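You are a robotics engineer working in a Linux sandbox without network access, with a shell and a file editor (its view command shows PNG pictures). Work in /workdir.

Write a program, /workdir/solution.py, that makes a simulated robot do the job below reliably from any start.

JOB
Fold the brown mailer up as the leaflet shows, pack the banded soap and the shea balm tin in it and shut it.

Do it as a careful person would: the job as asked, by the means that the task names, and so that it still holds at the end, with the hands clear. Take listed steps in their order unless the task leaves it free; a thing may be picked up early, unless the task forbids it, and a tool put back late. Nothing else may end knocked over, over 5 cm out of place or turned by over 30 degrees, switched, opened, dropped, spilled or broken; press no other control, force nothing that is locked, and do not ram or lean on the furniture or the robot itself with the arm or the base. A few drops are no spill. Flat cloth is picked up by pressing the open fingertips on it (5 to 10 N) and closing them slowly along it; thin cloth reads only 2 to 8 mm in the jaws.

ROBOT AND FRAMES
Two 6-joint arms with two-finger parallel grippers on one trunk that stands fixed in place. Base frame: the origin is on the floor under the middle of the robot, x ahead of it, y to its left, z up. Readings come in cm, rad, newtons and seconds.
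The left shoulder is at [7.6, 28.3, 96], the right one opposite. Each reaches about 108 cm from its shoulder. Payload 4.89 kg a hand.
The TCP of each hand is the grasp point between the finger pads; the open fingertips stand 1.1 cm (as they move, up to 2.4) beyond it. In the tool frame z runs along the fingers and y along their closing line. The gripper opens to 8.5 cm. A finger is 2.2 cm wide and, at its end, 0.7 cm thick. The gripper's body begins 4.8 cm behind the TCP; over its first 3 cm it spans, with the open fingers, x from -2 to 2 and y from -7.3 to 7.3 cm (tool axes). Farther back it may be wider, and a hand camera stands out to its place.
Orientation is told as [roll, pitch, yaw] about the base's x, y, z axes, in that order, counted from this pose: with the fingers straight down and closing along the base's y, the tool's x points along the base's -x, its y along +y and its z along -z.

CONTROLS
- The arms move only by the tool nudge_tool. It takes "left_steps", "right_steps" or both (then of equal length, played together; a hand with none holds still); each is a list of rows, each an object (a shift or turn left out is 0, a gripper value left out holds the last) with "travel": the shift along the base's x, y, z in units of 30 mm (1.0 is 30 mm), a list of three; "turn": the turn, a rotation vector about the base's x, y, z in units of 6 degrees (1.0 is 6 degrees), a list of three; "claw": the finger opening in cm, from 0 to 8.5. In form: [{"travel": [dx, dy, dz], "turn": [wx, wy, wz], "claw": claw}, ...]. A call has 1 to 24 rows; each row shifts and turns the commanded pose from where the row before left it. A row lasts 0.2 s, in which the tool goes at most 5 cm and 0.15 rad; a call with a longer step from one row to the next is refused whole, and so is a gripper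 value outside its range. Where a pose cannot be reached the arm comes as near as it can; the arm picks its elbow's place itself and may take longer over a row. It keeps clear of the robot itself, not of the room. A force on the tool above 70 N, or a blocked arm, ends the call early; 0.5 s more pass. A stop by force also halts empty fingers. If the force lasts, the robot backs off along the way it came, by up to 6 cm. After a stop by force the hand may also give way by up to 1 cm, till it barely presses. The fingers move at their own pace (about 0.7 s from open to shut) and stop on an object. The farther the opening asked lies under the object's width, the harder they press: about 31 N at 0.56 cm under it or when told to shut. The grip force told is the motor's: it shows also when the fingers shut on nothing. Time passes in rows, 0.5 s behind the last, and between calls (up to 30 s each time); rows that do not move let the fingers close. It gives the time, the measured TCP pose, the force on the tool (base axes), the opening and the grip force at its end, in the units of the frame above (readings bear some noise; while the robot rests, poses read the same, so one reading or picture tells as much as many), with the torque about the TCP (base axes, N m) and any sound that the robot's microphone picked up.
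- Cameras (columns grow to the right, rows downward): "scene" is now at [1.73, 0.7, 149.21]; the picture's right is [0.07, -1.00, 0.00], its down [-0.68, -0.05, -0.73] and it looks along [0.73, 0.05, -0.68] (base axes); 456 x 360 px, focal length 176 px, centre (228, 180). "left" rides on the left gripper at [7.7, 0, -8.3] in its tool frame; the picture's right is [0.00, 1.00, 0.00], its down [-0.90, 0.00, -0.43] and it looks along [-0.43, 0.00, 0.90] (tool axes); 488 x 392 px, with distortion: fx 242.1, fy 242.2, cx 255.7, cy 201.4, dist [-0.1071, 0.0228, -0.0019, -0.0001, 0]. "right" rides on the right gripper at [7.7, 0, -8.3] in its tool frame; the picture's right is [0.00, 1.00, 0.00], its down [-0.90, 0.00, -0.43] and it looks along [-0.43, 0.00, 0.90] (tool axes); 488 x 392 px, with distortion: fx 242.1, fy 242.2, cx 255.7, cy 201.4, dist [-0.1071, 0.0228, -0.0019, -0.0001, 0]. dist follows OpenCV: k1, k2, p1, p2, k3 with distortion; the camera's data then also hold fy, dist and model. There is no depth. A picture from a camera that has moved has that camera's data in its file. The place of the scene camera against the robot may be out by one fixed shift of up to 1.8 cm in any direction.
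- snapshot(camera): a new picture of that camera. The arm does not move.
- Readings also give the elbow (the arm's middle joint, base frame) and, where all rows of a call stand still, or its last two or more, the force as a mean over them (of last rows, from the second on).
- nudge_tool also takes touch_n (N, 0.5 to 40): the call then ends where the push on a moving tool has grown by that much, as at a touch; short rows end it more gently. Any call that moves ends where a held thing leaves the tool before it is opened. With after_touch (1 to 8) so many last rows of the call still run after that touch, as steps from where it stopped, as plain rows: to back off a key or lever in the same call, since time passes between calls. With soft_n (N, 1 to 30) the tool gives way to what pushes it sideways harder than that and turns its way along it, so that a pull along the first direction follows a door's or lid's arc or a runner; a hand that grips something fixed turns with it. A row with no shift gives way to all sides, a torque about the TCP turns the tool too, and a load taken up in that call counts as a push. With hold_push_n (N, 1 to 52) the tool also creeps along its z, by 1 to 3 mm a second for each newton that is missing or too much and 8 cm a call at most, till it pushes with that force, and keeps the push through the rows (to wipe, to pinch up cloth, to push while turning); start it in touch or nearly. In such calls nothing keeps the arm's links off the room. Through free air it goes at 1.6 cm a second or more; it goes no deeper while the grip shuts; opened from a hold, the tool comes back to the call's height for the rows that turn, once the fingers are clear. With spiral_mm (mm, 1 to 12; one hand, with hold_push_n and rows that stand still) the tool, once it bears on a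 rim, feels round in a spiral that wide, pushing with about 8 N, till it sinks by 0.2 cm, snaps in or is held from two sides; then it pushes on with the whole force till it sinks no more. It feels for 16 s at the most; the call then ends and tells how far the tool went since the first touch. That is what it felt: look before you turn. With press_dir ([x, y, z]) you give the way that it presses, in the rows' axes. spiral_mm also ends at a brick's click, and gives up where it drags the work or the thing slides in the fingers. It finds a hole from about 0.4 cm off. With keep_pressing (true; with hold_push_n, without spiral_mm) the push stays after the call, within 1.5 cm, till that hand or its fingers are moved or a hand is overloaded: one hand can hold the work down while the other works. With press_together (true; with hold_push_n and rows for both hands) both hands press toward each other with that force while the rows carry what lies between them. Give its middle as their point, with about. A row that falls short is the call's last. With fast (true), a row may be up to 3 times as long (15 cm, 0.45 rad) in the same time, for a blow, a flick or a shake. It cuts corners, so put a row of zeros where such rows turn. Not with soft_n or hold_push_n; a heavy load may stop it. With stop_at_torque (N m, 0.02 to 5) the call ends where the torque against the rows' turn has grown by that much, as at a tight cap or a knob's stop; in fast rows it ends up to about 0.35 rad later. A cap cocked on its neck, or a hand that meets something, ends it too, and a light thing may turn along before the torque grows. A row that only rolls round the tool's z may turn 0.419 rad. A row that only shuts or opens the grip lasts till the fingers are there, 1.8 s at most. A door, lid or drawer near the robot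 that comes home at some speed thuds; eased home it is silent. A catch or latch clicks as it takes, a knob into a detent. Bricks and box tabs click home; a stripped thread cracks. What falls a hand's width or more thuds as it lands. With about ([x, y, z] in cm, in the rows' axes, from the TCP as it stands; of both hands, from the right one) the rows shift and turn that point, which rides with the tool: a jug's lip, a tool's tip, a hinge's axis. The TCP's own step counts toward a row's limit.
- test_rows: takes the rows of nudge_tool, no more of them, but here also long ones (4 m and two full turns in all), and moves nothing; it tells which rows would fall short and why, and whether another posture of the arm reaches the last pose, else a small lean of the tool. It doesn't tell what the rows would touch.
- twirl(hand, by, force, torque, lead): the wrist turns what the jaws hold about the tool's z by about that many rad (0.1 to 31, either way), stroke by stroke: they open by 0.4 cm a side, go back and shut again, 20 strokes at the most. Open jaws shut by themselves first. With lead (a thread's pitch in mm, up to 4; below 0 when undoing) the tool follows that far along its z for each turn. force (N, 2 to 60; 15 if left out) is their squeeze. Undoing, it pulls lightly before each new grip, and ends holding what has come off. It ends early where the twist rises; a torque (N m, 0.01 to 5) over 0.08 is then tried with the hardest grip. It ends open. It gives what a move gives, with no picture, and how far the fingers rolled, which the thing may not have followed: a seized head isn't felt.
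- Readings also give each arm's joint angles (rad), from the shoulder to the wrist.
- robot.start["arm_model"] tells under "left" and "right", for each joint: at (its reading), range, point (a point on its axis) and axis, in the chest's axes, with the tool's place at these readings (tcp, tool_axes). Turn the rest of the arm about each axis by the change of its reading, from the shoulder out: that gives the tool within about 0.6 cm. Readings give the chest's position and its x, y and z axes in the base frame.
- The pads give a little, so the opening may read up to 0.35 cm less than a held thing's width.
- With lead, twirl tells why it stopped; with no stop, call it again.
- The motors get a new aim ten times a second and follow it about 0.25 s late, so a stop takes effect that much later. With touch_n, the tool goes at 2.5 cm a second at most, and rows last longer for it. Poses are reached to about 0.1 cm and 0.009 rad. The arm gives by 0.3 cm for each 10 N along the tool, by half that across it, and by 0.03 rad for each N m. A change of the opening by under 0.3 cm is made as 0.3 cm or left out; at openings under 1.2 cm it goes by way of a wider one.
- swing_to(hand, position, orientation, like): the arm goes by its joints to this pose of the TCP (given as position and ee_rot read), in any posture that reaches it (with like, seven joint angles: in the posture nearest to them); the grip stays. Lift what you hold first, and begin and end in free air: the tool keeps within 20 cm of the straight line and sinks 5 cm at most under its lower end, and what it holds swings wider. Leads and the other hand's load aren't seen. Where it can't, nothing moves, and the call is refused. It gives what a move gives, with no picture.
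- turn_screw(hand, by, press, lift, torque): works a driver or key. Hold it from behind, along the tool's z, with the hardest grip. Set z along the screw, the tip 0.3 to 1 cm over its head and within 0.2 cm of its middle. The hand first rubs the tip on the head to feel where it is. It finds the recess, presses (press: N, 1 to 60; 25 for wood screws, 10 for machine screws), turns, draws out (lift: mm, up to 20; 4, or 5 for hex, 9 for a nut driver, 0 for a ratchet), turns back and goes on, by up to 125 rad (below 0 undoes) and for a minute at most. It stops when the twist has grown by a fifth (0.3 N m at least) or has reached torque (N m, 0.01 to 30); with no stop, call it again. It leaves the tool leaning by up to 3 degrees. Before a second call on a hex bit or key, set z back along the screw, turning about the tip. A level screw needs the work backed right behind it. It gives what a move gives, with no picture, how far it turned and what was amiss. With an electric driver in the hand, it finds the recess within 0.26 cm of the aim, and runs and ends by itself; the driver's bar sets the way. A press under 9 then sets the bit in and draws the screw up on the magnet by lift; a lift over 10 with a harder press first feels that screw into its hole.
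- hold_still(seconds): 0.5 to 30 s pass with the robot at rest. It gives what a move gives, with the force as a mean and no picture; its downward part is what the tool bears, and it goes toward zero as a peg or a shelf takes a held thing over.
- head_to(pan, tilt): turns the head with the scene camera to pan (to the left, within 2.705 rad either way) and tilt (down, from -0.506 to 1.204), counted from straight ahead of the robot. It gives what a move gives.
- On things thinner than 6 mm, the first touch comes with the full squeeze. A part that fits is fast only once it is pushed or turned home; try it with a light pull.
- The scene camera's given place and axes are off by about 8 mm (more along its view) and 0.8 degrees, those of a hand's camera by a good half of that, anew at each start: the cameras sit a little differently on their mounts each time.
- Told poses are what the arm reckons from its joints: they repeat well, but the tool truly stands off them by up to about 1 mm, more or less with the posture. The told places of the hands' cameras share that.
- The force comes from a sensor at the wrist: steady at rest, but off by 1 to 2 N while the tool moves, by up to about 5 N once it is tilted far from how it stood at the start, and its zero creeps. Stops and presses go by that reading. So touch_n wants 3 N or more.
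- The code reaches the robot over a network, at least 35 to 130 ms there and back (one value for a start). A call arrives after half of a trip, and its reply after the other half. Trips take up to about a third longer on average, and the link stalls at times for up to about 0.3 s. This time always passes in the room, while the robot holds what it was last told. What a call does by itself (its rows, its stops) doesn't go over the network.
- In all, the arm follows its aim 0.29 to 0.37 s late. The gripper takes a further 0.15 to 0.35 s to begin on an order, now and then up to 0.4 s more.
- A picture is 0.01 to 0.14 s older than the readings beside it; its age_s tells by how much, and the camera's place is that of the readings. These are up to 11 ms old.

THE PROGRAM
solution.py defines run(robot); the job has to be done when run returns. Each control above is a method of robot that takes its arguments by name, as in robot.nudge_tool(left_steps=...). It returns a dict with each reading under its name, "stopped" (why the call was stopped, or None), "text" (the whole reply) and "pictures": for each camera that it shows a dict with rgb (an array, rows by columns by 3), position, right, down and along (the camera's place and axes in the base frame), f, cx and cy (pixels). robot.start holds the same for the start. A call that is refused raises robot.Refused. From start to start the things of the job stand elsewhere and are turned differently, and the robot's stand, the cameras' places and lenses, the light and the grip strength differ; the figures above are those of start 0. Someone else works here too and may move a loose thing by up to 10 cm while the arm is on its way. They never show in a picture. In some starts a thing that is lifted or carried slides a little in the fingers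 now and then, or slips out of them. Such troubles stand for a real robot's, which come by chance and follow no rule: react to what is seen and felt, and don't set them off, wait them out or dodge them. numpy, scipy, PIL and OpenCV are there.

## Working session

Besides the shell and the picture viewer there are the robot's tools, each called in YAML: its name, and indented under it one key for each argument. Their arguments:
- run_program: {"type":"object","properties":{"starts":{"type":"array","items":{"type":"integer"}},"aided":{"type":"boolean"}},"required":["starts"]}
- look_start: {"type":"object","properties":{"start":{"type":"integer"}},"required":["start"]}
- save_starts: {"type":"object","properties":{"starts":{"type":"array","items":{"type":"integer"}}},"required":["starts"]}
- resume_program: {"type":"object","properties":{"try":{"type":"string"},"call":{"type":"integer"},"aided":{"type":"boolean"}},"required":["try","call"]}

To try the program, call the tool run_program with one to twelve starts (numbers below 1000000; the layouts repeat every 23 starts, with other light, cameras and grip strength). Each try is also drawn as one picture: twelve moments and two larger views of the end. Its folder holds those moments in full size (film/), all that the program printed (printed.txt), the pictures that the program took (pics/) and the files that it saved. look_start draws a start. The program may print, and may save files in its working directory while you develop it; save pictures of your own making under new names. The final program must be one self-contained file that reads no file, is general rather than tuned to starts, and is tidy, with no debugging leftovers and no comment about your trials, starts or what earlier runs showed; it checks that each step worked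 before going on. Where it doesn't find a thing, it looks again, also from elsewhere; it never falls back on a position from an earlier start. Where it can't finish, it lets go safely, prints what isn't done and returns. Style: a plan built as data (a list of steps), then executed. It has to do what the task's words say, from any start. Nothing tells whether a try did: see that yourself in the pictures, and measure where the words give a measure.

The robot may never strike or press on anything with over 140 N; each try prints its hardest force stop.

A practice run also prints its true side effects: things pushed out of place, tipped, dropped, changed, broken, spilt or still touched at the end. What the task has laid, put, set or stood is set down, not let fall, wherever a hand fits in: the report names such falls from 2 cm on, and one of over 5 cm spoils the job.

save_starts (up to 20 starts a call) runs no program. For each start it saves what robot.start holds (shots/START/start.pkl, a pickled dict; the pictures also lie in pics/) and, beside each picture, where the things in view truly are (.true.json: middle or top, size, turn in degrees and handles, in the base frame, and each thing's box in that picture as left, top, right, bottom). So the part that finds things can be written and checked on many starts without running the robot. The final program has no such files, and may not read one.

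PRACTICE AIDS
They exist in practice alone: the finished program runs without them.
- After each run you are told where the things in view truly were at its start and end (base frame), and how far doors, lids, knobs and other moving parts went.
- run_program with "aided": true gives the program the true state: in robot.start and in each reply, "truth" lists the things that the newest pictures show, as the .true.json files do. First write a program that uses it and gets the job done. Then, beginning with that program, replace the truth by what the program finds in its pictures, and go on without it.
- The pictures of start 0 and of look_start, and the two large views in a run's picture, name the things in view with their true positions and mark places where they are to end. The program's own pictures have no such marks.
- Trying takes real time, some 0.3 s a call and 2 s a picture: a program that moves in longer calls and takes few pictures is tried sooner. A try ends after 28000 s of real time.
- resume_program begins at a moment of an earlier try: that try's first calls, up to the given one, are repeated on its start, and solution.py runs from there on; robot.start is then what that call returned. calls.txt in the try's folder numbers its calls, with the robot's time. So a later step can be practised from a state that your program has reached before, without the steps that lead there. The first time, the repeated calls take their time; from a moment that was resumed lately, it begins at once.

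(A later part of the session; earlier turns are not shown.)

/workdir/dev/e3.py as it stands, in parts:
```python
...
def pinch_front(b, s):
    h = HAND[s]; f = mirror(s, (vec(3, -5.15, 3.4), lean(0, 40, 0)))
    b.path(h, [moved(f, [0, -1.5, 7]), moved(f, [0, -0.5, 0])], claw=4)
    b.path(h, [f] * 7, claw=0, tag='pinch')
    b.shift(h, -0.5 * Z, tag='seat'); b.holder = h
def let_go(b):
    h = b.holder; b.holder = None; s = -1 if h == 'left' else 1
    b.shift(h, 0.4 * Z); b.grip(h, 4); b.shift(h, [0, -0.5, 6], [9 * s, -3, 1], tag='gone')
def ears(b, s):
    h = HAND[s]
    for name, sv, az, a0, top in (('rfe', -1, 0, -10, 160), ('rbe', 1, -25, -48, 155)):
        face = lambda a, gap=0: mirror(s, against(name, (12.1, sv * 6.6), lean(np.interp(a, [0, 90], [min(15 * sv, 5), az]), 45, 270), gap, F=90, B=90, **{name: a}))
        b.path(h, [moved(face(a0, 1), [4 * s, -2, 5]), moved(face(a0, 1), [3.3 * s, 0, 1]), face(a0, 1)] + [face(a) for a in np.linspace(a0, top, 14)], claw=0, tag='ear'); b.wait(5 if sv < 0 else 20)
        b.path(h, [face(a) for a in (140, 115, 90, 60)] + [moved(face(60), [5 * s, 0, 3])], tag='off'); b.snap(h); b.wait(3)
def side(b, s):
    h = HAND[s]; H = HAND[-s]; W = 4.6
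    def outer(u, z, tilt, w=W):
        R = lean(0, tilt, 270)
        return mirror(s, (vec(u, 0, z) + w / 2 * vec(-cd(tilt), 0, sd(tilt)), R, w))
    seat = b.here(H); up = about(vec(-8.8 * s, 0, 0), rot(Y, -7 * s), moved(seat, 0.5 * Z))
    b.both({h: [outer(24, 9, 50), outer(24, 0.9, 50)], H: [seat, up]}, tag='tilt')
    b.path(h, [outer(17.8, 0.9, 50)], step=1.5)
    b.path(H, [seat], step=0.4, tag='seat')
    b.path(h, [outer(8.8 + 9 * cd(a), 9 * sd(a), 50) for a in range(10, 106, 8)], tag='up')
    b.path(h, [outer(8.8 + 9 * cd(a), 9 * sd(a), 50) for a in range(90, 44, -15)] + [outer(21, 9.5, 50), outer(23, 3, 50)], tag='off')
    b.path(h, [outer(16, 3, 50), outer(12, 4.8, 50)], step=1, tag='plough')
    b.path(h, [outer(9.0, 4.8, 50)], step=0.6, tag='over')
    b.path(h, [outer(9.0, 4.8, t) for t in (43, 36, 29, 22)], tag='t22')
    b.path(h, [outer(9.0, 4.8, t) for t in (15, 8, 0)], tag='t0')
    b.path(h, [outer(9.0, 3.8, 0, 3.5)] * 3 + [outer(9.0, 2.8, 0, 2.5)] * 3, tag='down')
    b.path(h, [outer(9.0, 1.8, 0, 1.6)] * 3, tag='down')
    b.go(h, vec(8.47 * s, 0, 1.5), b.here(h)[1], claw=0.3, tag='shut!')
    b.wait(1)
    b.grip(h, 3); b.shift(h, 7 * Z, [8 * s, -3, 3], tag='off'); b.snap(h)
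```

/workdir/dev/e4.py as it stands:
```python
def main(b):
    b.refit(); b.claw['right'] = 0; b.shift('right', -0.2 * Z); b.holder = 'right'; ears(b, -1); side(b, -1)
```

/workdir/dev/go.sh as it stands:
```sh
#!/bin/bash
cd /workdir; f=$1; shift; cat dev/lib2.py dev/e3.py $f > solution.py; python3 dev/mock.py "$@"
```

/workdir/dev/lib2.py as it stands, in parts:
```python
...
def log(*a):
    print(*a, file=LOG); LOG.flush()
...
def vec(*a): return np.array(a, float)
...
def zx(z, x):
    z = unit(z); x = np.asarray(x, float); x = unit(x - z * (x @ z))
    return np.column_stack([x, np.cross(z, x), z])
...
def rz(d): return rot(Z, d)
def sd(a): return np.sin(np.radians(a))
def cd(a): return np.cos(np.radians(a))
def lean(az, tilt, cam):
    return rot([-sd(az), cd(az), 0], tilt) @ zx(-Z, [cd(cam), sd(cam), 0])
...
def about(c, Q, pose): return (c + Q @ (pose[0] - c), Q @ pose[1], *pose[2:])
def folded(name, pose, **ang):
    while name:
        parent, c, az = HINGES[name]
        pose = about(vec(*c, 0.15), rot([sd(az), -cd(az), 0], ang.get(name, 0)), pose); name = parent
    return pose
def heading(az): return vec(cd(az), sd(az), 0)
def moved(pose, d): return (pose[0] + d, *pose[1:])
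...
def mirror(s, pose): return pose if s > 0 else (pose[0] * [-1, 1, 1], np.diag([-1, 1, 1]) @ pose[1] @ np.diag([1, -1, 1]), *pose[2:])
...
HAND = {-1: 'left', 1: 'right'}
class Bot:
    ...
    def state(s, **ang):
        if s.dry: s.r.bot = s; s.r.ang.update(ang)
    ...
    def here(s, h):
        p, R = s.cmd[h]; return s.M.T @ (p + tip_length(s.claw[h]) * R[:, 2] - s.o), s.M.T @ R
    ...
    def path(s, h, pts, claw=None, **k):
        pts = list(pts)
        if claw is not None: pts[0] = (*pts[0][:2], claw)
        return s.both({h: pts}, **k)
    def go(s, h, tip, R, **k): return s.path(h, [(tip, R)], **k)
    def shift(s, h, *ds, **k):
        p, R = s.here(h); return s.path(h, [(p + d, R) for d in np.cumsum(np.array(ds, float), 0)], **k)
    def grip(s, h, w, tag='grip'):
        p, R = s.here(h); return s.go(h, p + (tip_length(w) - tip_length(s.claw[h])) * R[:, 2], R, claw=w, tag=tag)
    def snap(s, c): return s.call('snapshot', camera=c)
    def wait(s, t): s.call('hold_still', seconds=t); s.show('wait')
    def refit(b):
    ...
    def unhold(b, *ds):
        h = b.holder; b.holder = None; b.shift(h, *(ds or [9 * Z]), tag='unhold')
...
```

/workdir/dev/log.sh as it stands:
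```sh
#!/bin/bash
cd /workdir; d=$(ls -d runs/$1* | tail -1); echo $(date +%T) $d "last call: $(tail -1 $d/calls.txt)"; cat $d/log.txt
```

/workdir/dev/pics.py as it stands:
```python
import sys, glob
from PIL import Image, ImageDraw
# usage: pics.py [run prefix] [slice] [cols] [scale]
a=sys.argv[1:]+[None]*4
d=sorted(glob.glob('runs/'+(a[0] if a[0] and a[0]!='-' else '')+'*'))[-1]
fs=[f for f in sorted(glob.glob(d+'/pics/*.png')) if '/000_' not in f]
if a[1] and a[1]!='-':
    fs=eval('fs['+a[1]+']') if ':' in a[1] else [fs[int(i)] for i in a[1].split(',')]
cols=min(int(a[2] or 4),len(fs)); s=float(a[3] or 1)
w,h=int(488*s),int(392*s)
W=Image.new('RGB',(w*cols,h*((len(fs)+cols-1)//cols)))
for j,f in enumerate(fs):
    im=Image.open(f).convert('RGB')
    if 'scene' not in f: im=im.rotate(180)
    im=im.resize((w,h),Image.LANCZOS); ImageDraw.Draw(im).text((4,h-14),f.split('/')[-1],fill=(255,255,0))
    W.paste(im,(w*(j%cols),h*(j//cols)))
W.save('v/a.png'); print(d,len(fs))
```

resume_program:
  try: "034_start8"
  call: 36
  aided: true

```text
start 8: the program ran to its end; ended at 167 s after 27 calls; force stops 0; side effects: soap mailer front is still touched; picture: runs/035_start8/film.png
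truly, at the start (base frame, cm): brown mailer middle [74.2, 25.9, 74.1], turned -27.0 degrees; banded soap middle [93.9, -1.0, 75.0], turned -136.0 degrees; brown mailer inside top [74.4, 26.2, 74.3], turned -27.0 degrees; shea balm tin middle [102.0, 15.3, 74.9], turned -10.0 degrees; brown mailer left back ear middle [68.2, 37.8, 74.1], turned to 0.0 degrees (shut 90.0, open 0.0); brown mailer left inner wall middle [58.0, 34.0, 74.1], turned to -0.0 degrees (shut 90.0, open 0.0); gift tray middle [53.0, 56.6, 75.4], turned -45.0 degrees; brown mailer left lid wing middle [72.6, 44.6, 74.1], turned to 0.0 degrees (shut 90.0, open 0.0); brown mailer left wall top middle [60.8, 32.6, 74.1], turned to -0.0 degrees (shut 90.0, open 0.0); brown mailer left outer wall middle [63.7, 31.2, 74.1], turned to -0.0 degrees (shut 90.0, open 0.0); brown mailer back wall middle [77.8, 33.1, 74.1], turned to -0.0 degrees (shut 90.0, open 0.0); brown mailer left front ear middle [61.1, 23.6, 74.1], turned to -0.0 degrees (shut 90.0, open 0.0); brown mailer lid middle [81.4, 40.1, 74.1], turned to -0.0 degrees (shut 90.0, open 0.0); brown mailer tuck flap middle [84.8, 46.8, 74.1], turned to -0.0 degrees (shut 90.0, open 0.0); brown mailer front wall middle [70.6, 18.7, 74.1], turned to 0.0 degrees (shut 90.0, open 0.0); brown mailer right lid wing middle [90.2, 35.7, 74.1], turned to 0.0 degrees (shut 90.0, open 0.0)
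truly, at the end (base frame, cm): brown mailer middle [73.5, 23.2, 74.1], turned -76.0 degrees; brown mailer inside top [73.9, 23.3, 74.3], turned -76.0 degrees; shea balm tin middle [102.0, 15.3, 74.9], turned -10.0 degrees; brown mailer front wall middle [68.5, 21.9, 77.0], turned to 89.6 degrees (shut 90.0, open 0.0); brown mailer right front ear middle [70.9, 11.5, 76.9], turned to -4.5 degrees (shut 90.0, open 0.0); brown mailer left inner wall middle [71.1, 32.9, 81.0], turned to 37.7 degrees (shut 90.0, open 0.0); brown mailer left wall top middle [70.5, 35.2, 79.0], turned to 55.6 degrees (shut 90.0, open 0.0); brown mailer right outer wall middle [76.4, 11.8, 74.2], turned to 0.8 degrees (shut 90.0, open 0.0); brown mailer back wall middle [78.9, 24.5, 77.0], turned to 82.0 degrees (shut 90.0, open 0.0); brown mailer left lid wing middle [78.1, 34.4, 84.8], turned to 7.3 degrees (shut 90.0, open 0.0); brown mailer right wall top middle [77.1, 8.6, 74.2], turned to 0.6 degrees (shut 90.0, open 0.0); brown mailer left outer wall middle [71.0, 33.5, 76.4], turned to 50.9 degrees (shut 90.0, open 0.0); brown mailer left front ear middle [68.6, 30.7, 76.9], turned to 89.0 degrees (shut 90.0, open 0.0); brown mailer right back ear middle [82.8, 15.0, 76.7], turned to -42.1 degrees (shut 90.0, open 0.0); brown mailer lid middle [80.7, 24.9, 84.7], turned to -8.2 degrees (shut 90.0, open 0.0); brown mailer right lid wing middle [83.0, 15.4, 84.7], turned to 0.2 degrees (shut 90.0, open 0.0)
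truly, parts that move: brown mailer left back ear turns from 90 (shut) to 0 (open) degrees: 0 at the start, -78.8 to 0 on the way, -56.7 at the end; brown mailer left inner wall turns from 90 (shut) to 0 (open) degrees: -0 at the start, -0 to 65.1 on the way, 37.7 at the end; brown mailer left lid wing turns from 90 (shut) to 0 (open) degrees: 0 at the start, -6.5 to 39.8 on the way, 7.3 at the end; brown mailer left wall top turns from 90 (shut) to 0 (open) degrees: -0 at the start, -0 to 99.6 on the way, 55.6 at the end; brown mailer left outer wall turns from 90 (shut) to 0 (open) degrees: -0 at the start, -0 to 90.6 on the way, 50.9 at the end; brown mailer back wall turns from 90 (shut) to 0 (open) degrees: -0 at the start, -2.9 to 162.3 on the way, 82 at the end; brown mailer left front ear turns from 90 (shut) to 0 (open) degrees: -0 at the start, -0 to 95.1 on the way, 89 at the end; brown mailer lid turns from 90 (shut) to 0 (open) degrees: -0 at the start, -23.4 to 5.3 on the way, -8.2 at the end
```

```bash
cd /workdir; dev/log.sh | sed 's/MOVED([^)]*)//'
```

```text
10:19:48 runs/035_start8 last call: 63 167.4 s snapshot
#2 96s ear: l(-5.61 -2.59 1.60) F(-1.5 1.8 1.4) H15 F=90 B=88 L=-8 T=-1 rfe=-4 lbe=-42 rbe=-42 lw=7 
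#3 102s wait: l(-5.61 -2.58 1.60) F(-1.3 1.8 1.9) r(2.93 -5.10 3.56) F(-1.3 -3.0 15.5) w0.32 
#4 104s off: l(-16.30 -2.55 4.66) F(-1.2 1.4 1.4) H16 
#6 108s wait: l(-16.23 -2.58 4.62) F(-1.0 1.0 1.9) r(2.94 -5.11 3.56) F(-1.0 -1.3 14.3) w0.28 lfe=93 
#7 112s ear: l(-5.76 2.55 1.63) F(-1.4 1.7 1.8) H15 lbe=-43 
#8 133s wait: l(-5.79 2.56 1.62) F(-1.0 1.8 1.8) r(2.93 -5.11 3.54) F(-1.5 -1.5 15.1) w0.28 
#9 135s off: l(-16.38 2.71 4.61) F(-1.2 1.7 1.8) H15 
#11 138s wait: l(-16.37 2.69 4.64) F(-0.6 1.3 1.8) r(2.93 -5.11 3.54) F(-1.8 -1.3 15.4) w0.28 
#12 140s tilt: l(-22.52 0.02 2.65) F(-1.0 1.5 1.7) w4.6 r(3.47 -5.18 4.02) F(-1.7 0.3 2.5) w0.32  F=91 ro=4 
#14 144s seat: r(3.11 -5.08 3.51) F(5.1 -3.0 12.8) w0.28  F=90 lo=10 lt=6 li=5 ro=1 
#15 147s up: l(-6.16 -0.05 10.67) F(-3.9 0.3 1.2) w4.6 H12  lo=90 lt=12 li=9 lbe=-68 
#16 149s off: l(-21.54 -0.10 4.73) F(-1.3 0.7 1.9) w4.6 H13  B=84 lo=42 lt=1 li=1 
#17 152s plough: l(-10.56 0.02 6.54) F(-3.1 0.6 1.3) w4.55 H13  lo=87 lt=6 li=4 lbe=-54 
#18 154s over: l(-7.65 0.06 6.61) F(-4.4 0.8 3.0) w4.71 H12  B=82 lo=91 lt=32 li=11 lfe=95 lbe=-60 
#19 155s t22: l(-6.89 0.02 5.71) F(-2.1 0.7 2.8) w4.67 H11  lt=71 li=10 
#20 156s t0: l(-6.68 -0.04 4.80) F(-1.4 0.1 1.4) w4.6 H13  lt=98 li=9 lfe=93 
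#21 158s down: l(-7.71 0.02 2.83) F(1.4 -0.2 1.7) w2.53 H12 lt=100 li=54 lfe=92 
#22 159s down: l(-7.90 0.03 2.63) F(7.5 -3.3 19.1) w2.05 H11 lo=89 li=62 lfe=89 
#23 161s shut!: l(-7.93 0.03 2.65) F(11.9 -4.2 26.5) w2.05 H11 lt=97 li=64 
#24 162s wait: l(-7.94 0.04 2.64) F(11.8 -3.3 26.0) w2.0 r(2.92 -5.08 3.50) F(1.4 0.4 11.0) w0.28 li=65 
#25 165s grip: l(-7.99 0.01 2.77) F(1.3 0.1 1.2) w3.08 H13 lt=88 lbe=-57 
#26 167s off: l(-16.44 -3.01 11.52) F(-0.0 0.2 -0.2) w3.04 H13 lo=51 lt=56 li=38 
end F=90 B=82 L=-8 lo=51 lt=56 li=38 lfe=89 rfe=-4 rbe=-42 lw=7  real 194 s
```

```bash
cd /workdir; python3 dev/pics.py - -3: 3
```

```text
runs/035_start8 3
```

View /workdir/v/a.png

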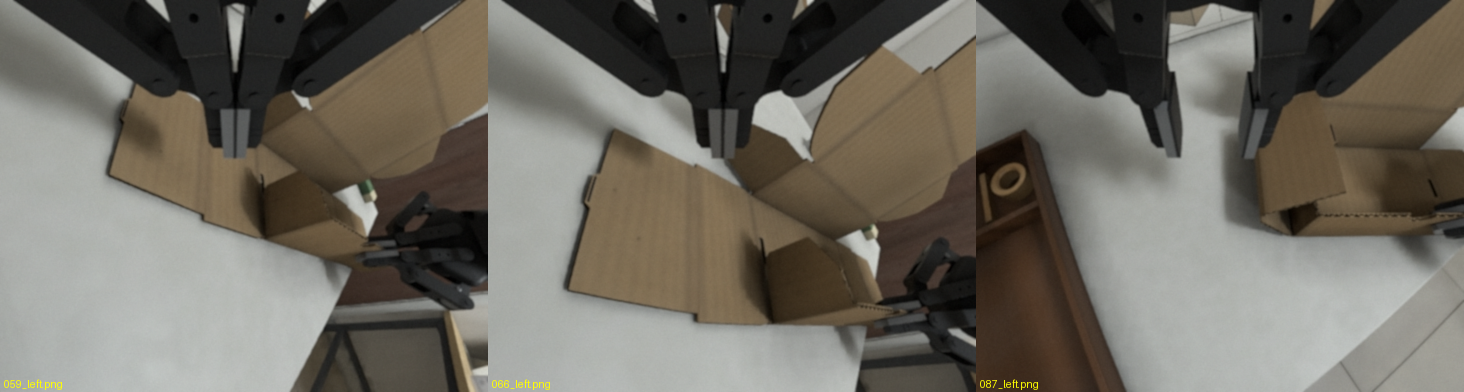

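```bash
cd /workdir; python3 - <<'E'
s=open('dev/e3.py').read()
s=s.replace("-48, 155)","-48, 160)").replace("b.wait(5 if sv < 0 else 20)","b.wait(4)").replace("b.snap(h); b.wait(3)","b.snap(h)")
s=s.replace("[moved(face(a0, 1), [4 * s, -2, 5]), moved(face(a0, 1), [3.3 * s, 0, 1]), face(a0, 1)]","[moved(face(a0, 2), [6 * s, -1, 5]), moved(face(a0, 2), [4.5 * s, 0.5, 2]), face(a0, 2)]")
a=s.index("    b.path(h, [outer(9.0, 3.8"); e=s.index("    b.wait(1)")
s=s[:a]+"""    b.path(h, [outer(9.0, 3.8, 0, 3.5)] * 2 + [outer(9.0, z, 0, 3.1) for z in (2.8, 2.2, 1.6, 1.1)], tag='down')
    b.path(h, [outer(9.0, 1.2, 0, 2.4)] * 2, tag='2.4')
    b.path(h, [outer(9.0, 1.3, 0, 1.7)] * 2, tag='1.7')
    b.go(h, vec(8.47 * s, 0, 1.3), b.here(h)[1], claw=0.3, tag='shut!')
"""+s[e:]
open('dev/e3.py','w').write(s)
E
cat dev/lib2.py dev/e3.py dev/e4.py > solution.py
```

```text
(no output)
```

resume_program:
  try: "034_start8"
  call: 36
  aided: true

```text
start 8: the program ran to its end; ended at 147 s after 27 calls; force stops 0; side effects: soap mailer front is still touched; picture: runs/036_start8/film.png
truly, at the start (base frame, cm): brown mailer middle [74.2, 25.9, 74.1], turned -27.0 degrees; banded soap middle [93.9, -1.0, 75.0], turned -136.0 degrees; brown mailer inside top [74.4, 26.2, 74.3], turned -27.0 degrees; shea balm tin middle [102.0, 15.3, 74.9], turned -10.0 degrees; brown mailer left back ear middle [68.2, 37.8, 74.1], turned to 0.0 degrees (shut 90.0, open 0.0); brown mailer left inner wall middle [58.0, 34.0, 74.1], turned to -0.0 degrees (shut 90.0, open 0.0); gift tray middle [53.0, 56.6, 75.4], turned -45.0 degrees; brown mailer left lid wing middle [72.6, 44.6, 74.1], turned to 0.0 degrees (shut 90.0, open 0.0); brown mailer left wall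 top middle [60.8, 32.6, 74.1], turned to -0.0 degrees (shut 90.0, open 0.0); brown mailer left outer wall middle [63.7, 31.2, 74.1], turned to -0.0 degrees (shut 90.0, open 0.0); brown mailer back wall middle [77.8, 33.1, 74.1], turned to -0.0 degrees (shut 90.0, open 0.0); brown mailer left front ear middle [61.1, 23.6, 74.1], turned to -0.0 degrees (shut 90.0, open 0.0); brown mailer lid middle [81.4, 40.1, 74.1], turned to -0.0 degrees (shut 90.0, open 0.0); brown mailer tuck flap middle [84.8, 46.8, 74.1], turned to -0.0 degrees (shut 90.0, open 0.0); brown mailer front wall middle [70.6, 18.7, 74.1], turned to 0.0 degrees (shut 90.0, open 0.0); brown mailer right lid wing middle [90.2, 35.7, 74.1], turned to 0.0 degrees (shut 90.0, open 0.0)
truly, at the end (base frame, cm): brown mailer middle [73.5, 23.2, 74.2], turned -76.0 degrees; brown mailer inside top [73.9, 23.3, 74.3], turned -76.0 degrees; shea balm tin middle [102.0, 15.3, 74.9], turned -10.0 degrees; brown mailer front wall middle [68.5, 21.9, 77.0], turned to 89.9 degrees (shut 90.0, open 0.0); brown mailer right front ear middle [71.0, 11.5, 76.9], turned to -4.5 degrees (shut 90.0, open 0.0); brown mailer right outer wall middle [76.4, 11.8, 74.2], turned to 0.8 degrees (shut 90.0, open 0.0); brown mailer left wall top middle [71.4, 31.4, 80.0], turned to 74.5 degrees (shut 90.0, open 0.0); brown mailer back wall middle [78.8, 24.5, 77.1], turned to 84.8 degrees (shut 90.0, open 0.0); brown mailer left lid wing middle [77.5, 34.3, 84.9], turned to 7.3 degrees (shut 90.0, open 0.0); brown mailer left outer wall middle [71.4, 31.7, 77.1], turned to 89.7 degrees (shut 90.0, open 0.0); brown mailer right back ear middle [82.7, 15.0, 76.8], turned to -42.1 degrees (shut 90.0, open 0.0); brown mailer left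 inner wall middle [71.5, 31.1, 77.3], turned to 104.5 degrees (shut 90.0, open 0.0); brown mailer lid middle [80.1, 24.8, 84.8], turned to -8.2 degrees (shut 90.0, open 0.0); brown mailer right lid wing middle [82.5, 15.3, 84.8], turned to 0.2 degrees (shut 90.0, open 0.0); brown mailer left back ear middle [74.5, 32.2, 77.1], turned to 89.5 degrees (shut 90.0, open 0.0); brown mailer right inner wall middle [78.0, 5.6, 74.3], turned to 0.4 degrees (shut 90.0, open 0.0)
truly, parts that move: brown mailer left back ear turns from 90 (shut) to 0 (open) degrees: 0 at the start, -42.2 to 156.9 on the way, 89.5 at the end; brown mailer left inner wall turns from 90 (shut) to 0 (open) degrees: -0 at the start, -0 to 109.6 on the way, 104.5 at the end; brown mailer left lid wing turns from 90 (shut) to 0 (open) degrees: 0 at the start, 0 to 7.4 on the way, 7.3 at the end; brown mailer left wall top turns from 90 (shut) to 0 (open) degrees: -0 at the start, -0 to 94.4 on the way, 74.5 at the end; brown mailer left outer wall turns from 90 (shut) to 0 (open) degrees: -0 at the start, -0 to 90.5 on the way, 89.7 at the end; brown mailer back wall turns from 90 (shut) to 0 (open) degrees: -0 at the start, -0 to 88.2 on the way, 84.8 at the end; brown mailer left front ear turns from 90 (shut) to 0 (open) degrees: -0 at the start, -4.5 to 157.8 on the way, 89.5 at the end; brown mailer lid turns from 90 (shut) to 0 (open) degrees: -0 at the start, -8.2 to -0 on the way, -8.2 at the end
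```

```bash
cd /workdir; dev/log.sh | sed 's/MOVED([^)]*)//'
```

```text
10:23:48 runs/036_start8 last call: 63 147.2 s snapshot
#2 97s ear: l(-5.62 -2.51 1.59) F(-1.5 2.1 1.7) H16 F=90 B=88 L=-8 lfe=158 rfe=-4 lbe=-42 lw=7 
#3 101s wait: l(-5.63 -2.51 1.58) F(-1.5 2.0 1.3) r(2.93 -5.08 3.52) F(-1.3 -2.4 15.3) w0.32 
#4 104s off: l(-16.26 -2.48 4.59) F(-1.0 1.6 2.1) H15 lfe=91 
#6 109s ear: l(-5.50 2.93 1.54) F(-1.4 0.9 2.0) H15 B=85 lbe=157 
#7 114s wait: l(-5.52 2.93 1.53) F(-1.3 1.3 1.9) r(2.93 -5.07 3.51) F(-1.0 -1.9 15.1) w0.28 B=84 
#8 116s off: l(-16.36 2.81 4.55) F(-0.6 1.5 1.5) H14 lbe=90 rbe=-42 
#10 118s tilt: l(-22.53 0.12 2.58) F(-0.9 1.3 4.0) w4.55 r(3.46 -5.19 4.06) F(-2.7 0.1 3.2) w0.32  F=91 ro=4 
#12 122s seat: r(3.07 -5.06 3.51) F(4.9 -3.2 14.3) w0.28  F=90 lo=9 lt=5 li=5 ro=1 
#13 125s up: l(-6.11 0.03 10.69) F(-3.8 1.0 1.4) w4.65 H15  lo=90 lt=12 li=9 
#14 127s off: l(-21.52 -0.00 4.79) F(-1.5 0.5 1.2) w4.6 H15  lo=43 lt=1 li=1 
#15 130s plough: l(-10.54 -0.05 6.58) F(-2.1 1.0 1.3) w4.55 H14  lo=90 lt=2 
#16 132s over: l(-7.61 -0.02 6.60) F(-4.1 0.3 3.2) w4.71 H14  lt=33 li=12 
#17 133s t22: l(-6.84 0.01 5.72) F(-2.1 0.3 3.5) w4.67 H15 lt=72 li=10 
#18 134s t0: l(-6.68 -0.05 4.89) F(-0.6 0.0 2.4) w4.6 H15  lt=91 li=16 
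#19 136s down: l(-7.36 0.01 1.14) F(0.6 -1.1 2.2) w3.13 H15  lt=94 li=61 
  (left the tool)
#21 140s 2.4: l(-7.76 -0.02 1.21) F(0.1 -0.8 0.3) w2.48 H3 lo=89 lt=78 li=85 lfe=89 lbe=89 
#22 141s 1.7: l(-8.20 0.04 1.37) F(-2.4 -0.0 0.4) w1.61 H4 lt=74 li=97 
#23 142s shut!: l(-8.51 0.02 1.37) F(0.7 0.1 3.3) w0.92 H5 lo=90 lt=70 li=110 
#24 144s wait: l(-8.51 0.02 1.37) F(0.7 0.2 3.0) w0.92 r(2.92 -5.07 3.51) F(-1.3 -1.1 4.2) w0.28 
#25 145s grip: l(-8.51 0.02 1.34) F(-0.4 -0.3 0.4) w3.04 H4 lt=74 li=105 
#26 147s off: l(-16.47 -3.01 11.41) F(0.0 -0.2 0.2) w3.04 H5 lt=74 li=104 
end F=90 B=85 L=-8 lo=90 lt=74 li=104 lfe=90 rfe=-4 lbe=90 rbe=-42 lw=7  real 144 s
```

```bash
cd /workdir
cat > dev/e5.py <<'E'
def main(b):
    b.refit(); b.claw['right'] = 0; b.shift('right', -0.2 * Z); b.holder = 'right'; h = 'left'
    R = lean(0, 0, 270)
    b.path(h, [(vec(-8.3, -1, 11), R), (vec(-8.3, -1, 6.6), R)], claw=0)
    for i in range(5): o = b.shift(h, -0.3 * Z, tag='press')
    log(o['text'], [k for k in o if 'left' not in k and 'right' not in k])
    b.shift(h, 5 * Z, tag='off'); let_go(b); b.wait(10)
    b.go(h, vec(-2, -1, 9), lean(0, 20, 330)); b.snap(h)
E
cat dev/lib2.py dev/e3.py dev/e5.py > solution.py
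```

```text
(no output)
```

resume_program:
  try: "036_start8"
  call: 63
  aided: true

```text
start 8: the program ran to its end; ended at 172 s after 14 calls; force stops 0; side effects: none; picture: runs/037_start8/film.png
truly, at the start (base frame, cm): brown mailer middle [74.2, 25.9, 74.1], turned -27.0 degrees; banded soap middle [93.9, -1.0, 75.0], turned -136.0 degrees; brown mailer inside top [74.4, 26.2, 74.3], turned -27.0 degrees; shea balm tin middle [102.0, 15.3, 74.9], turned -10.0 degrees; brown mailer left back ear middle [68.2, 37.8, 74.1], turned to 0.0 degrees (shut 90.0, open 0.0); brown mailer left inner wall middle [58.0, 34.0, 74.1], turned to -0.0 degrees (shut 90.0, open 0.0); gift tray middle [53.0, 56.6, 75.4], turned -45.0 degrees; brown mailer left lid wing middle [72.6, 44.6, 74.1], turned to 0.0 degrees (shut 90.0, open 0.0); brown mailer left wall top middle [60.8, 32.6, 74.1], turned to -0.0 degrees (shut 90.0, open 0.0); brown mailer left outer wall middle [63.7, 31.2, 74.1], turned to -0.0 degrees (shut 90.0, open 0.0); brown mailer back wall middle [77.8, 33.1, 74.1], turned to -0.0 degrees (shut 90.0, open 0.0); brown mailer left front ear middle [61.1, 23.6, 74.1], turned to -0.0 degrees (shut 90.0, open 0.0); brown mailer lid middle [81.4, 40.1, 74.1], turned to -0.0 degrees (shut 90.0, open 0.0); brown mailer tuck flap middle [84.8, 46.8, 74.1], turned to -0.0 degrees (shut 90.0, open 0.0); brown mailer front wall middle [70.6, 18.7, 74.1], turned to 0.0 degrees (shut 90.0, open 0.0); brown mailer right lid wing middle [90.2, 35.7, 74.1], turned to 0.0 degrees (shut 90.0, open 0.0)
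truly, at the end (base frame, cm): brown mailer middle [73.5, 23.1, 74.2], turned -76.0 degrees; brown mailer inside top [73.9, 23.2, 74.3], turned -76.0 degrees; shea balm tin middle [102.0, 15.3, 74.9], turned -10.0 degrees; brown mailer lid middle [79.4, 24.7, 84.9], turned to -8.1 degrees (shut 90.0, open 0.0); brown mailer left wall top middle [71.4, 31.4, 79.9], turned to 94.8 degrees (shut 90.0, open 0.0); brown mailer front wall middle [68.5, 21.9, 77.0], turned to 89.8 degrees (shut 90.0, open 0.0); brown mailer back wall middle [78.6, 24.4, 77.1], turned to 88.6 degrees (shut 90.0, open 0.0); brown mailer right front ear middle [71.0, 11.4, 76.9], turned to -4.5 degrees (shut 90.0, open 0.0); brown mailer left inner wall middle [71.5, 31.0, 77.1], turned to 84.4 degrees (shut 90.0, open 0.0); brown mailer left lid wing middle [76.8, 34.1, 84.9], turned to 7.3 degrees (shut 90.0, open 0.0); brown mailer tuck flap middle [80.7, 25.0, 92.3], turned to -1.3 degrees (shut 90.0, open 0.0); brown mailer left outer wall middle [71.3, 31.7, 77.1], turned to 89.5 degrees (shut 90.0, open 0.0); brown mailer left front ear middle [68.6, 30.7, 76.9], turned to 89.4 degrees (shut 90.0, open 0.0); brown mailer left back ear middle [74.3, 32.1, 77.0], turned to 89.4 degrees (shut 90.0, open 0.0); brown mailer right lid wing middle [81.9, 15.1, 84.9], turned to 0.2 degrees (shut 90.0, open 0.0); brown mailer right wall top middle [77.2, 8.6, 74.2], turned to 0.6 degrees (shut 90.0, open 0.0)
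truly, parts that move: brown mailer left back ear turns from 90 (shut) to 0 (open) degrees: 0 at the start, -42.2 to 156.9 on the way, 89.4 at the end; brown mailer left inner wall turns from 90 (shut) to 0 (open) degrees: -0 at the start, -0 to 109.6 on the way, 84.4 at the end; brown mailer left lid wing turns from 90 (shut) to 0 (open) degrees: 0 at the start, 0 to 7.4 on the way, 7.3 at the end; brown mailer left wall top turns from 90 (shut) to 0 (open) degrees: -0 at the start, -0 to 94.9 on the way, 94.8 at the end; brown mailer left outer wall turns from 90 (shut) to 0 (open) degrees: -0 at the start, -0 to 90.5 on the way, 89.5 at the end; brown mailer back wall turns from 90 (shut) to 0 (open) degrees: -0 at the start, -0 to 88.6 on the way, 88.6 at the end; brown mailer left front ear turns from 90 (shut) to 0 (open) degrees: -0 at the start, -4.5 to 157.8 on the way, 89.4 at the end; brown mailer lid turns from 90 (shut) to 0 (open) degrees: -0 at the start, -8.2 to -0 on the way, -8.1 at the end
```

```bash
cd /workdir; dev/log.sh | sed 's/MOVED([^)]*)//'; python3 dev/pics.py - -1: 1 1.5
```

```text
10:27:38 runs/037_start8 last call: 77 171.7 s snapshot
#3 151s press: l(-8.27 -0.90 6.29) F(-0.1 -0.4 0.5) H8 F=90 B=85 L=-8 lo=90 lt=75 li=104 lfe=90 rfe=-4 lbe=90 rbe=-42 lw=7 
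#4 151s press: l(-8.29 -0.90 6.18) F(-0.2 -0.4 3.6) H8 B=86 lt=81 li=98  heard: click
#5 152s press: l(-8.24 -0.88 6.10) F(-0.3 -2.2 9.5) H7 B=88 lt=84 li=95 
#6 153s press: l(-8.25 -0.88 6.06) F(0.5 -2.8 14.5) H6 lt=91 li=88 
#7 154s press: l(-8.24 -0.88 6.01) F(0.2 -4.1 19.2) H7 lt=95 li=84 
clock: 153.9
left_position: [70.65, 30.94, 82.4]
left_ee_rot: [-0.002, -0.004, 0.247]
left_force: [-3.9, -1.2, 19.2]
left_ft_torque: [-0.02, 0.13, -0.01]
left_gripper_width: 0.0
left_grip_force: 26.3
left_joint angles: [-0.037, 0.593, 0.0, 1.66, 2.255, 1.571, 0.211]
left_elbow: [29.8, 42.21, 131.2]
right_position: [69.58, 17.55, 79.31]
right_ee_rot: [-0.007, -0.703, 1.824]
right_force: [0.7, 1.8, 6.9]
right_ft_torque: [-0.2, -0.15, -0.1]
right_gripper_width: 0.28
right_grip_force: 31.3
right_joint angles: [0.415, 1.042, 0.0, 1.1, 2.286, 0.88, -1.353]
right_elbow: [39.32, -26.59, 117.51]
left joints allow a turn about the tool's z of: [3.142, -2.793]
right joints allow a turn about the tool's z of: [4.363, -1.571]
chest position: [-0.06, -0.02, 96.0]
chest axes: [[1.0, 0.0, 0.0007], [0.0, 1.0, 0.0002], [-0.0007, -0.0002, 1.0]]
head pan, tilt: [0.302, 0.579] ['stopped', 'text', 'clock', 'chest position', 'chest axes', 'head pan, tilt', 'truth', 'pictures']
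#8 155s off: l(-8.28 -0.98 10.04) F(-0.2 0.1 -0.2) H7 T=-1 
#10 157s grip: r(3.04 -5.18 3.59) F(-0.8 -0.7 -0.5) w4.0 
#11 159s gone: r(12.03 -8.78 10.57) F(-0.9 -0.7 -0.8) w4.0 
#12 169s wait: l(-8.24 -0.93 10.12) F(-0.2 -0.3 -0.3) r(12.00 -8.77 10.61) F(-1.1 -0.8 -0.8) w4.0 
end F=90 B=89 L=-8 T=-1 lo=90 lt=95 li=84 lfe=89 rfe=-4 lbe=89 lw=7  real 41 s
runs/037_start8 1
```

```bash
cd /workdir
python3 - <<'E'
s=open('dev/e3.py').read()
s=s.replace("""    b.wait(1)
    b.grip(h, 3); b.shift(h, 7 * Z, [8 * s, -3, 3], tag='off'); b.snap(h)""","""    c = h[0]; b.state(**{c + k: 90 for k in ('o', 't', 'i')})
    b.grip(h, 3, tag='open!'); R = b.here(h)[1]
    b.go(h, vec(8.4 * s, 0, 7.3), R); b.path(h, [(vec(8.2 * s, 0, z), R) for z in (7.3, 7.3, 7.3, 7.3, 7.3, 6.6, 6.2, 5.9, 5.6, 5.5)], claw=0, tag='press')
    b.shift(h, 3 * Z, [9 * s, -2, 2], tag='off'); b.snap(h)""")
s=s.replace("b.snap(h)\ndef side","b.snap(h); b.state(**{h[0] + name[1:]: 90})\ndef side")
s=s.replace("(vec(3, -5.15, 3.4), lean(0, 40, 0))","(vec(4, -5.15, 3.4), lean(0, 45, 0))")
s+='''def carry(b, du, dv, yaw):
    h = b.holder; p = b.here(h); way = lambda t: moved(about(0 * Z, rz(yaw * t), p), [du * t, dv * t, 0])
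    b.path(h, [moved(way(t), 0.5 * Z) for t in np.linspace(0, 1, 7)] + [way(1)], tag='carry!')
    b.o = b.o + b.M @ [du, dv, 0]; b.M = b.M @ rz(yaw)
def wing(b, s, L=-8):
    h = HAND[s]; R = zx(heading(220), heading(-50))
    def at(d, n, w=4): return mirror(s, folded('L', (vec(7.7 + d + 0.7, 15.45, 0.15 + n - w / 2), R, w), B=89, L=L))
    b.path(h, [at(10, 2), at(8, -2.5), at(3.5, -2.5)], tag='behind')
    b.path(h, [at(3.5 * cd(a), 3.5 * sd(a) - 0.7) for a in range(0, 91, 15)], tag='w90!'); b.state(**{h[0] + 'w': 135})
    b.path(h, [at(-d, 2.8) for d in (0.7, 1.4, 2.1, 2.8)], tag='w135')
    b.path(h, [at(-2.8, w - 0.15, w) for w in (3, 2.3, 1.6, 1.0, 1.0)], tag='crease'); b.wait(4)
    b.path(h, [at(-2.8, 2.8)] * 4 + [at(d, 2.8) for d in (-1.5, 0, 3, 6, 9)], tag='off!'); b.state(**{h[0] + 'w': 92})
def tuck(b, u=-2):
    h = 'left'; R = zx(-Y, -X)
    at = lambda L, T, d=2: folded('T', (vec(u, 20.9 + d, 0.15), R), B=89, L=L, T=T)
    b.path(h, [moved(at(-8, 0, 8), [-14, -2, 0]), at(-8, 0, 8), at(-8, 0)], claw=6, tag='over')
    b.path(h, [at(-8, 0)] * 6, claw=0, tag='pinch')
    b.path(h, [at(-8 - 32 * t, 135 * t) for t in np.linspace(0, 1, 16)], tag='crease!'); b.wait(4)
    b.path(h, [at(-15 - 25 * t, 78 + 57 * t) for t in np.linspace(1, 0, 6)], tag='back!'); b.state(L=-15, T=78)
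    b.path(h, [at(-15, 78)] * 4 + [at(-15, 78, 8)], claw=4, tag='off')
def lid(b, u=0):
    h = 'left'
    on = lambda name, v, L, T: folded(name, (vec(u, v, 0), np.eye(3)), B=89, L=L, T=T)[0]
    def pushing(L, tilt, w):
        R = lean(270, tilt, 180); return on('L', 18.95, L, 0) + w / 2 * vec(0, -cd(tilt), -sd(tilt)), R, w
    def corner(L, T):
        d = on('L', 18.95, L, T) - on('T', 23.6, L, T); return pushing(L, np.degrees(np.arctan2(d[2], d[1])), np.linalg.norm(d))
    b.path(h, [moved(pushing(-15, 0, 8.5), [0, -3, 7]), moved(pushing(-15, 0, 8.5), [0, 2.5, 6]), moved(pushing(-15, 0, 8.5), [0, 2.5, 0])], tag='over')
    b.path(h, [pushing(L, 0, np.interp(L, [0, 35], [8.5, 4.6])) for L in range(-10, 36, 5)], tag='L35!')
    b.path(h, [corner(L, T) for L, T in zip(np.linspace(40, 52, 5), np.linspace(80, 118, 5))], tag='corner!')
    b.path(h, [corner(L, 118) for L in range(55, 71, 3)], tag='enter!')
    b.path(h, [pushing(70, t, w) for t, w in ((35, 2.7), (28, 3.2), (21, 4), (15, 5), (15, 5))], tag='free!')
    for L0, L1 in ((72, 84), (84, 88), (88, 92)): b.path(h, [pushing(L, 15, 5) for L in range(L0 + 2, L1 + 1, 2)], tag=f'L{L1}!')
    b.wait(4)
    b.path(h, [pushing(L, 15, 5) for L in range(90, 69, -3)], tag='ease!'); b.shift(h, 8 * Z, tag='off!'); b.snap(h)
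'''
open('dev/e3.py','w').write(s)
E
cat > dev/e4.py <<'E'
def main(b):
    b.refit(); b.state(F=90, B=89, L=-8, lo=90, lt=90, li=90, lfe=90, lbe=90, rfe=-4, rbe=-42, lw=7)
    pinch_front(b, -1); carry(b, 0, -3, -20); ears(b, 1); side(b, 1); wing(b, 1); carry(b, -1, 3, 20); let_go(b)
    pinch_front(b, 1); wing(b, -1); tuck(b); let_go(b)
    R = lean(0, 35, 270); p = vec(8.9, -1, 6.5)
    b.path('right', [(p + [3, -2, 5], R), (p + 0.5 * Z, R)], claw=0); b.go('right', p - 1.1 * Z, R, step=0.5, tag='hold'); b.holder = 'right'
    lid(b); b.unhold(5 * Z); b.wait(5)
E
dev/go.sh dev/e4.py 8
```

```text
   #1  (14 rows) touches: l.link/lo@13 l.knuckle/lo@13 l.pad/lt@13 l.link/lt@13 l.knuckle/lt@13 l.pad/li@13 l.link/li@13 l.knuckle/li@13 l.link/lfe@13 l.knuckle/lfe@13
   #2 pinch (7 rows) touches: l.link/lo@0 l.knuckle/lo@0 l.link/lt@0 l.knuckle/lt@0 l.link/li@0 l.knuckle/li@0 l.link/lfe@0 l.knuckle/lfe@0
   #3 seat (1 rows) touches: l.link/lo@0 l.knuckle/lo@0 l.link/lt@0 l.knuckle/lt@0 l.link/li@0 l.knuckle/li@0 l.link/lfe@0 l.knuckle/lfe@0
   #10 ear (22 rows) touches: r.knuckle/rbe@7 r.link/rfe@19 r.knuckle/rfe@19
   #12 off (6 rows) touches: r.link/rfe@0 r.knuckle/rfe@0
   #15  (5 rows) touches: r.pad/ri@3
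   #39  (1 rows) touches: l.pad/F@0 l.link/lo@0 l.knuckle/lo@0 l.pad/lt@0 l.link/lt@0 l.knuckle/lt@0 l.pad/li@0 l.link/li@0 l.knuckle/li@0 l.link/lfe@0 l.knuckle/lfe@0
   #40 grip (1 rows) touches: l.link/lo@0 l.knuckle/lo@0 l.link/lt@0 l.knuckle/lt@0 l.link/li@0 l.knuckle/li@0 l.knuckle/lfe@0
   #42  (8 rows) touches: r.link/ro@7 r.knuckle/ro@7 r.pad/rt@7 r.link/rt@7 r.knuckle/rt@7 r.pad/ri@7 r.link/ri@7 r.knuckle/ri@7 r.link/rfe@7 r.knuckle/rfe@7
   #43 pinch (7 rows) touches: r.link/ro@0 r.knuckle/ro@0 r.link/rt@0 r.knuckle/rt@0 r.link/ri@0 r.knuckle/ri@0 r.link/rfe@0 r.knuckle/rfe@0
   #44 seat (1 rows) touches: r.link/ro@0 r.knuckle/ro@0 r.link/rt@0 r.knuckle/rt@0 r.link/ri@0 r.knuckle/ri@0 r.link/rfe@0 r.knuckle/rfe@0
start 8 #53 crease!: left wrist low -2.5 w1
start 8 #55 back!: left wrist low -2.5 w1
   #57  (1 rows) touches: r.pad/F@0 r.link/ro@0 r.knuckle/ro@0 r.pad/rt@0 r.link/rt@0 r.knuckle/rt@0 r.pad/ri@0 r.link/ri@0 r.knuckle/ri@0 r.link/rfe@0 r.knuckle/rfe@0
   #58 grip (1 rows) touches: r.link/ro@0 r.knuckle/ro@0 r.link/rt@0 r.knuckle/rt@0 r.link/ri@0 r.knuckle/ri@0 r.knuckle/rfe@0
dry 8 done 75 calls 129 s
```

```bash
cd /workdir; python3 - <<'E'
s=open('dev/e3.py').read()
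s=s.replace("at(-8 - 32 * t, 135 * t)","at(-8 - 45 * t, 137 * t)").replace("at(-15 - 25 * t, 78 + 57 * t)","at(-25 - 28 * t, 78 + 59 * t)").replace("-15, 78","-25, 78").replace("L=-15, T=78","L=-25, T=78").replace("pushing(-15,","pushing(-25,").replace("range(-10, 36, 5)","range(-20, 36, 5)")
s+='''def pinch_side(b, s):
    h = HAND[s]; f = mirror(s, (vec(8.47, -0.8, 3.3), lean(270, 22, 270)))
    b.path(h, [moved(f, [3 * s, -5, 7]), moved(f, [0, -2.5, 5.5]), f], claw=4)
    b.path(h, [f] * 7, claw=0, tag='pinch!')
    b.shift(h, -0.5 * Z, tag='seat!'); b.holder = h
def let_side(b):
    h = b.holder; b.holder = None; s = -1 if h == 'left' else 1
    b.shift(h, 0.4 * Z, tag='!'); b.grip(h, 4); b.shift(h, [0, -2.5, 5.5], [7 * s, -3, 2], tag='gone')
'''
open('dev/e3.py','w').write(s)
s=open('dev/e4.py').read()
s=s.replace("pinch_front","pinch_side").replace("let_go","let_side")
open('dev/e4.py','w').write(s)
E
dev/go.sh dev/e4.py 8
```

```text
   #10 ear (22 rows) touches: r.knuckle/rbe@7 r.link/rfe@19 r.knuckle/rfe@19
   #12 off (6 rows) touches: r.link/rfe@0 r.knuckle/rfe@0
   #15  (5 rows) touches: r.pad/ri@3
start 8 #53 crease!: gap -0.5 ('body', 'link'); left wrist low 1.4 w1
start 8 #55 back!: left wrist low 1.4 w1; gap -0.5 ('body', 'link')
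start 8 #56 off: gap 2.1 ('body', 'w2')
start 8 #57 !: gap 2.1 ('body', 'w2')
start 8 #58 grip: gap 2.1 ('body', 'w2')
start 8 #59 gone: gap 2.1 ('body', 'w2')
dry 8 done 75 calls 130 s
```

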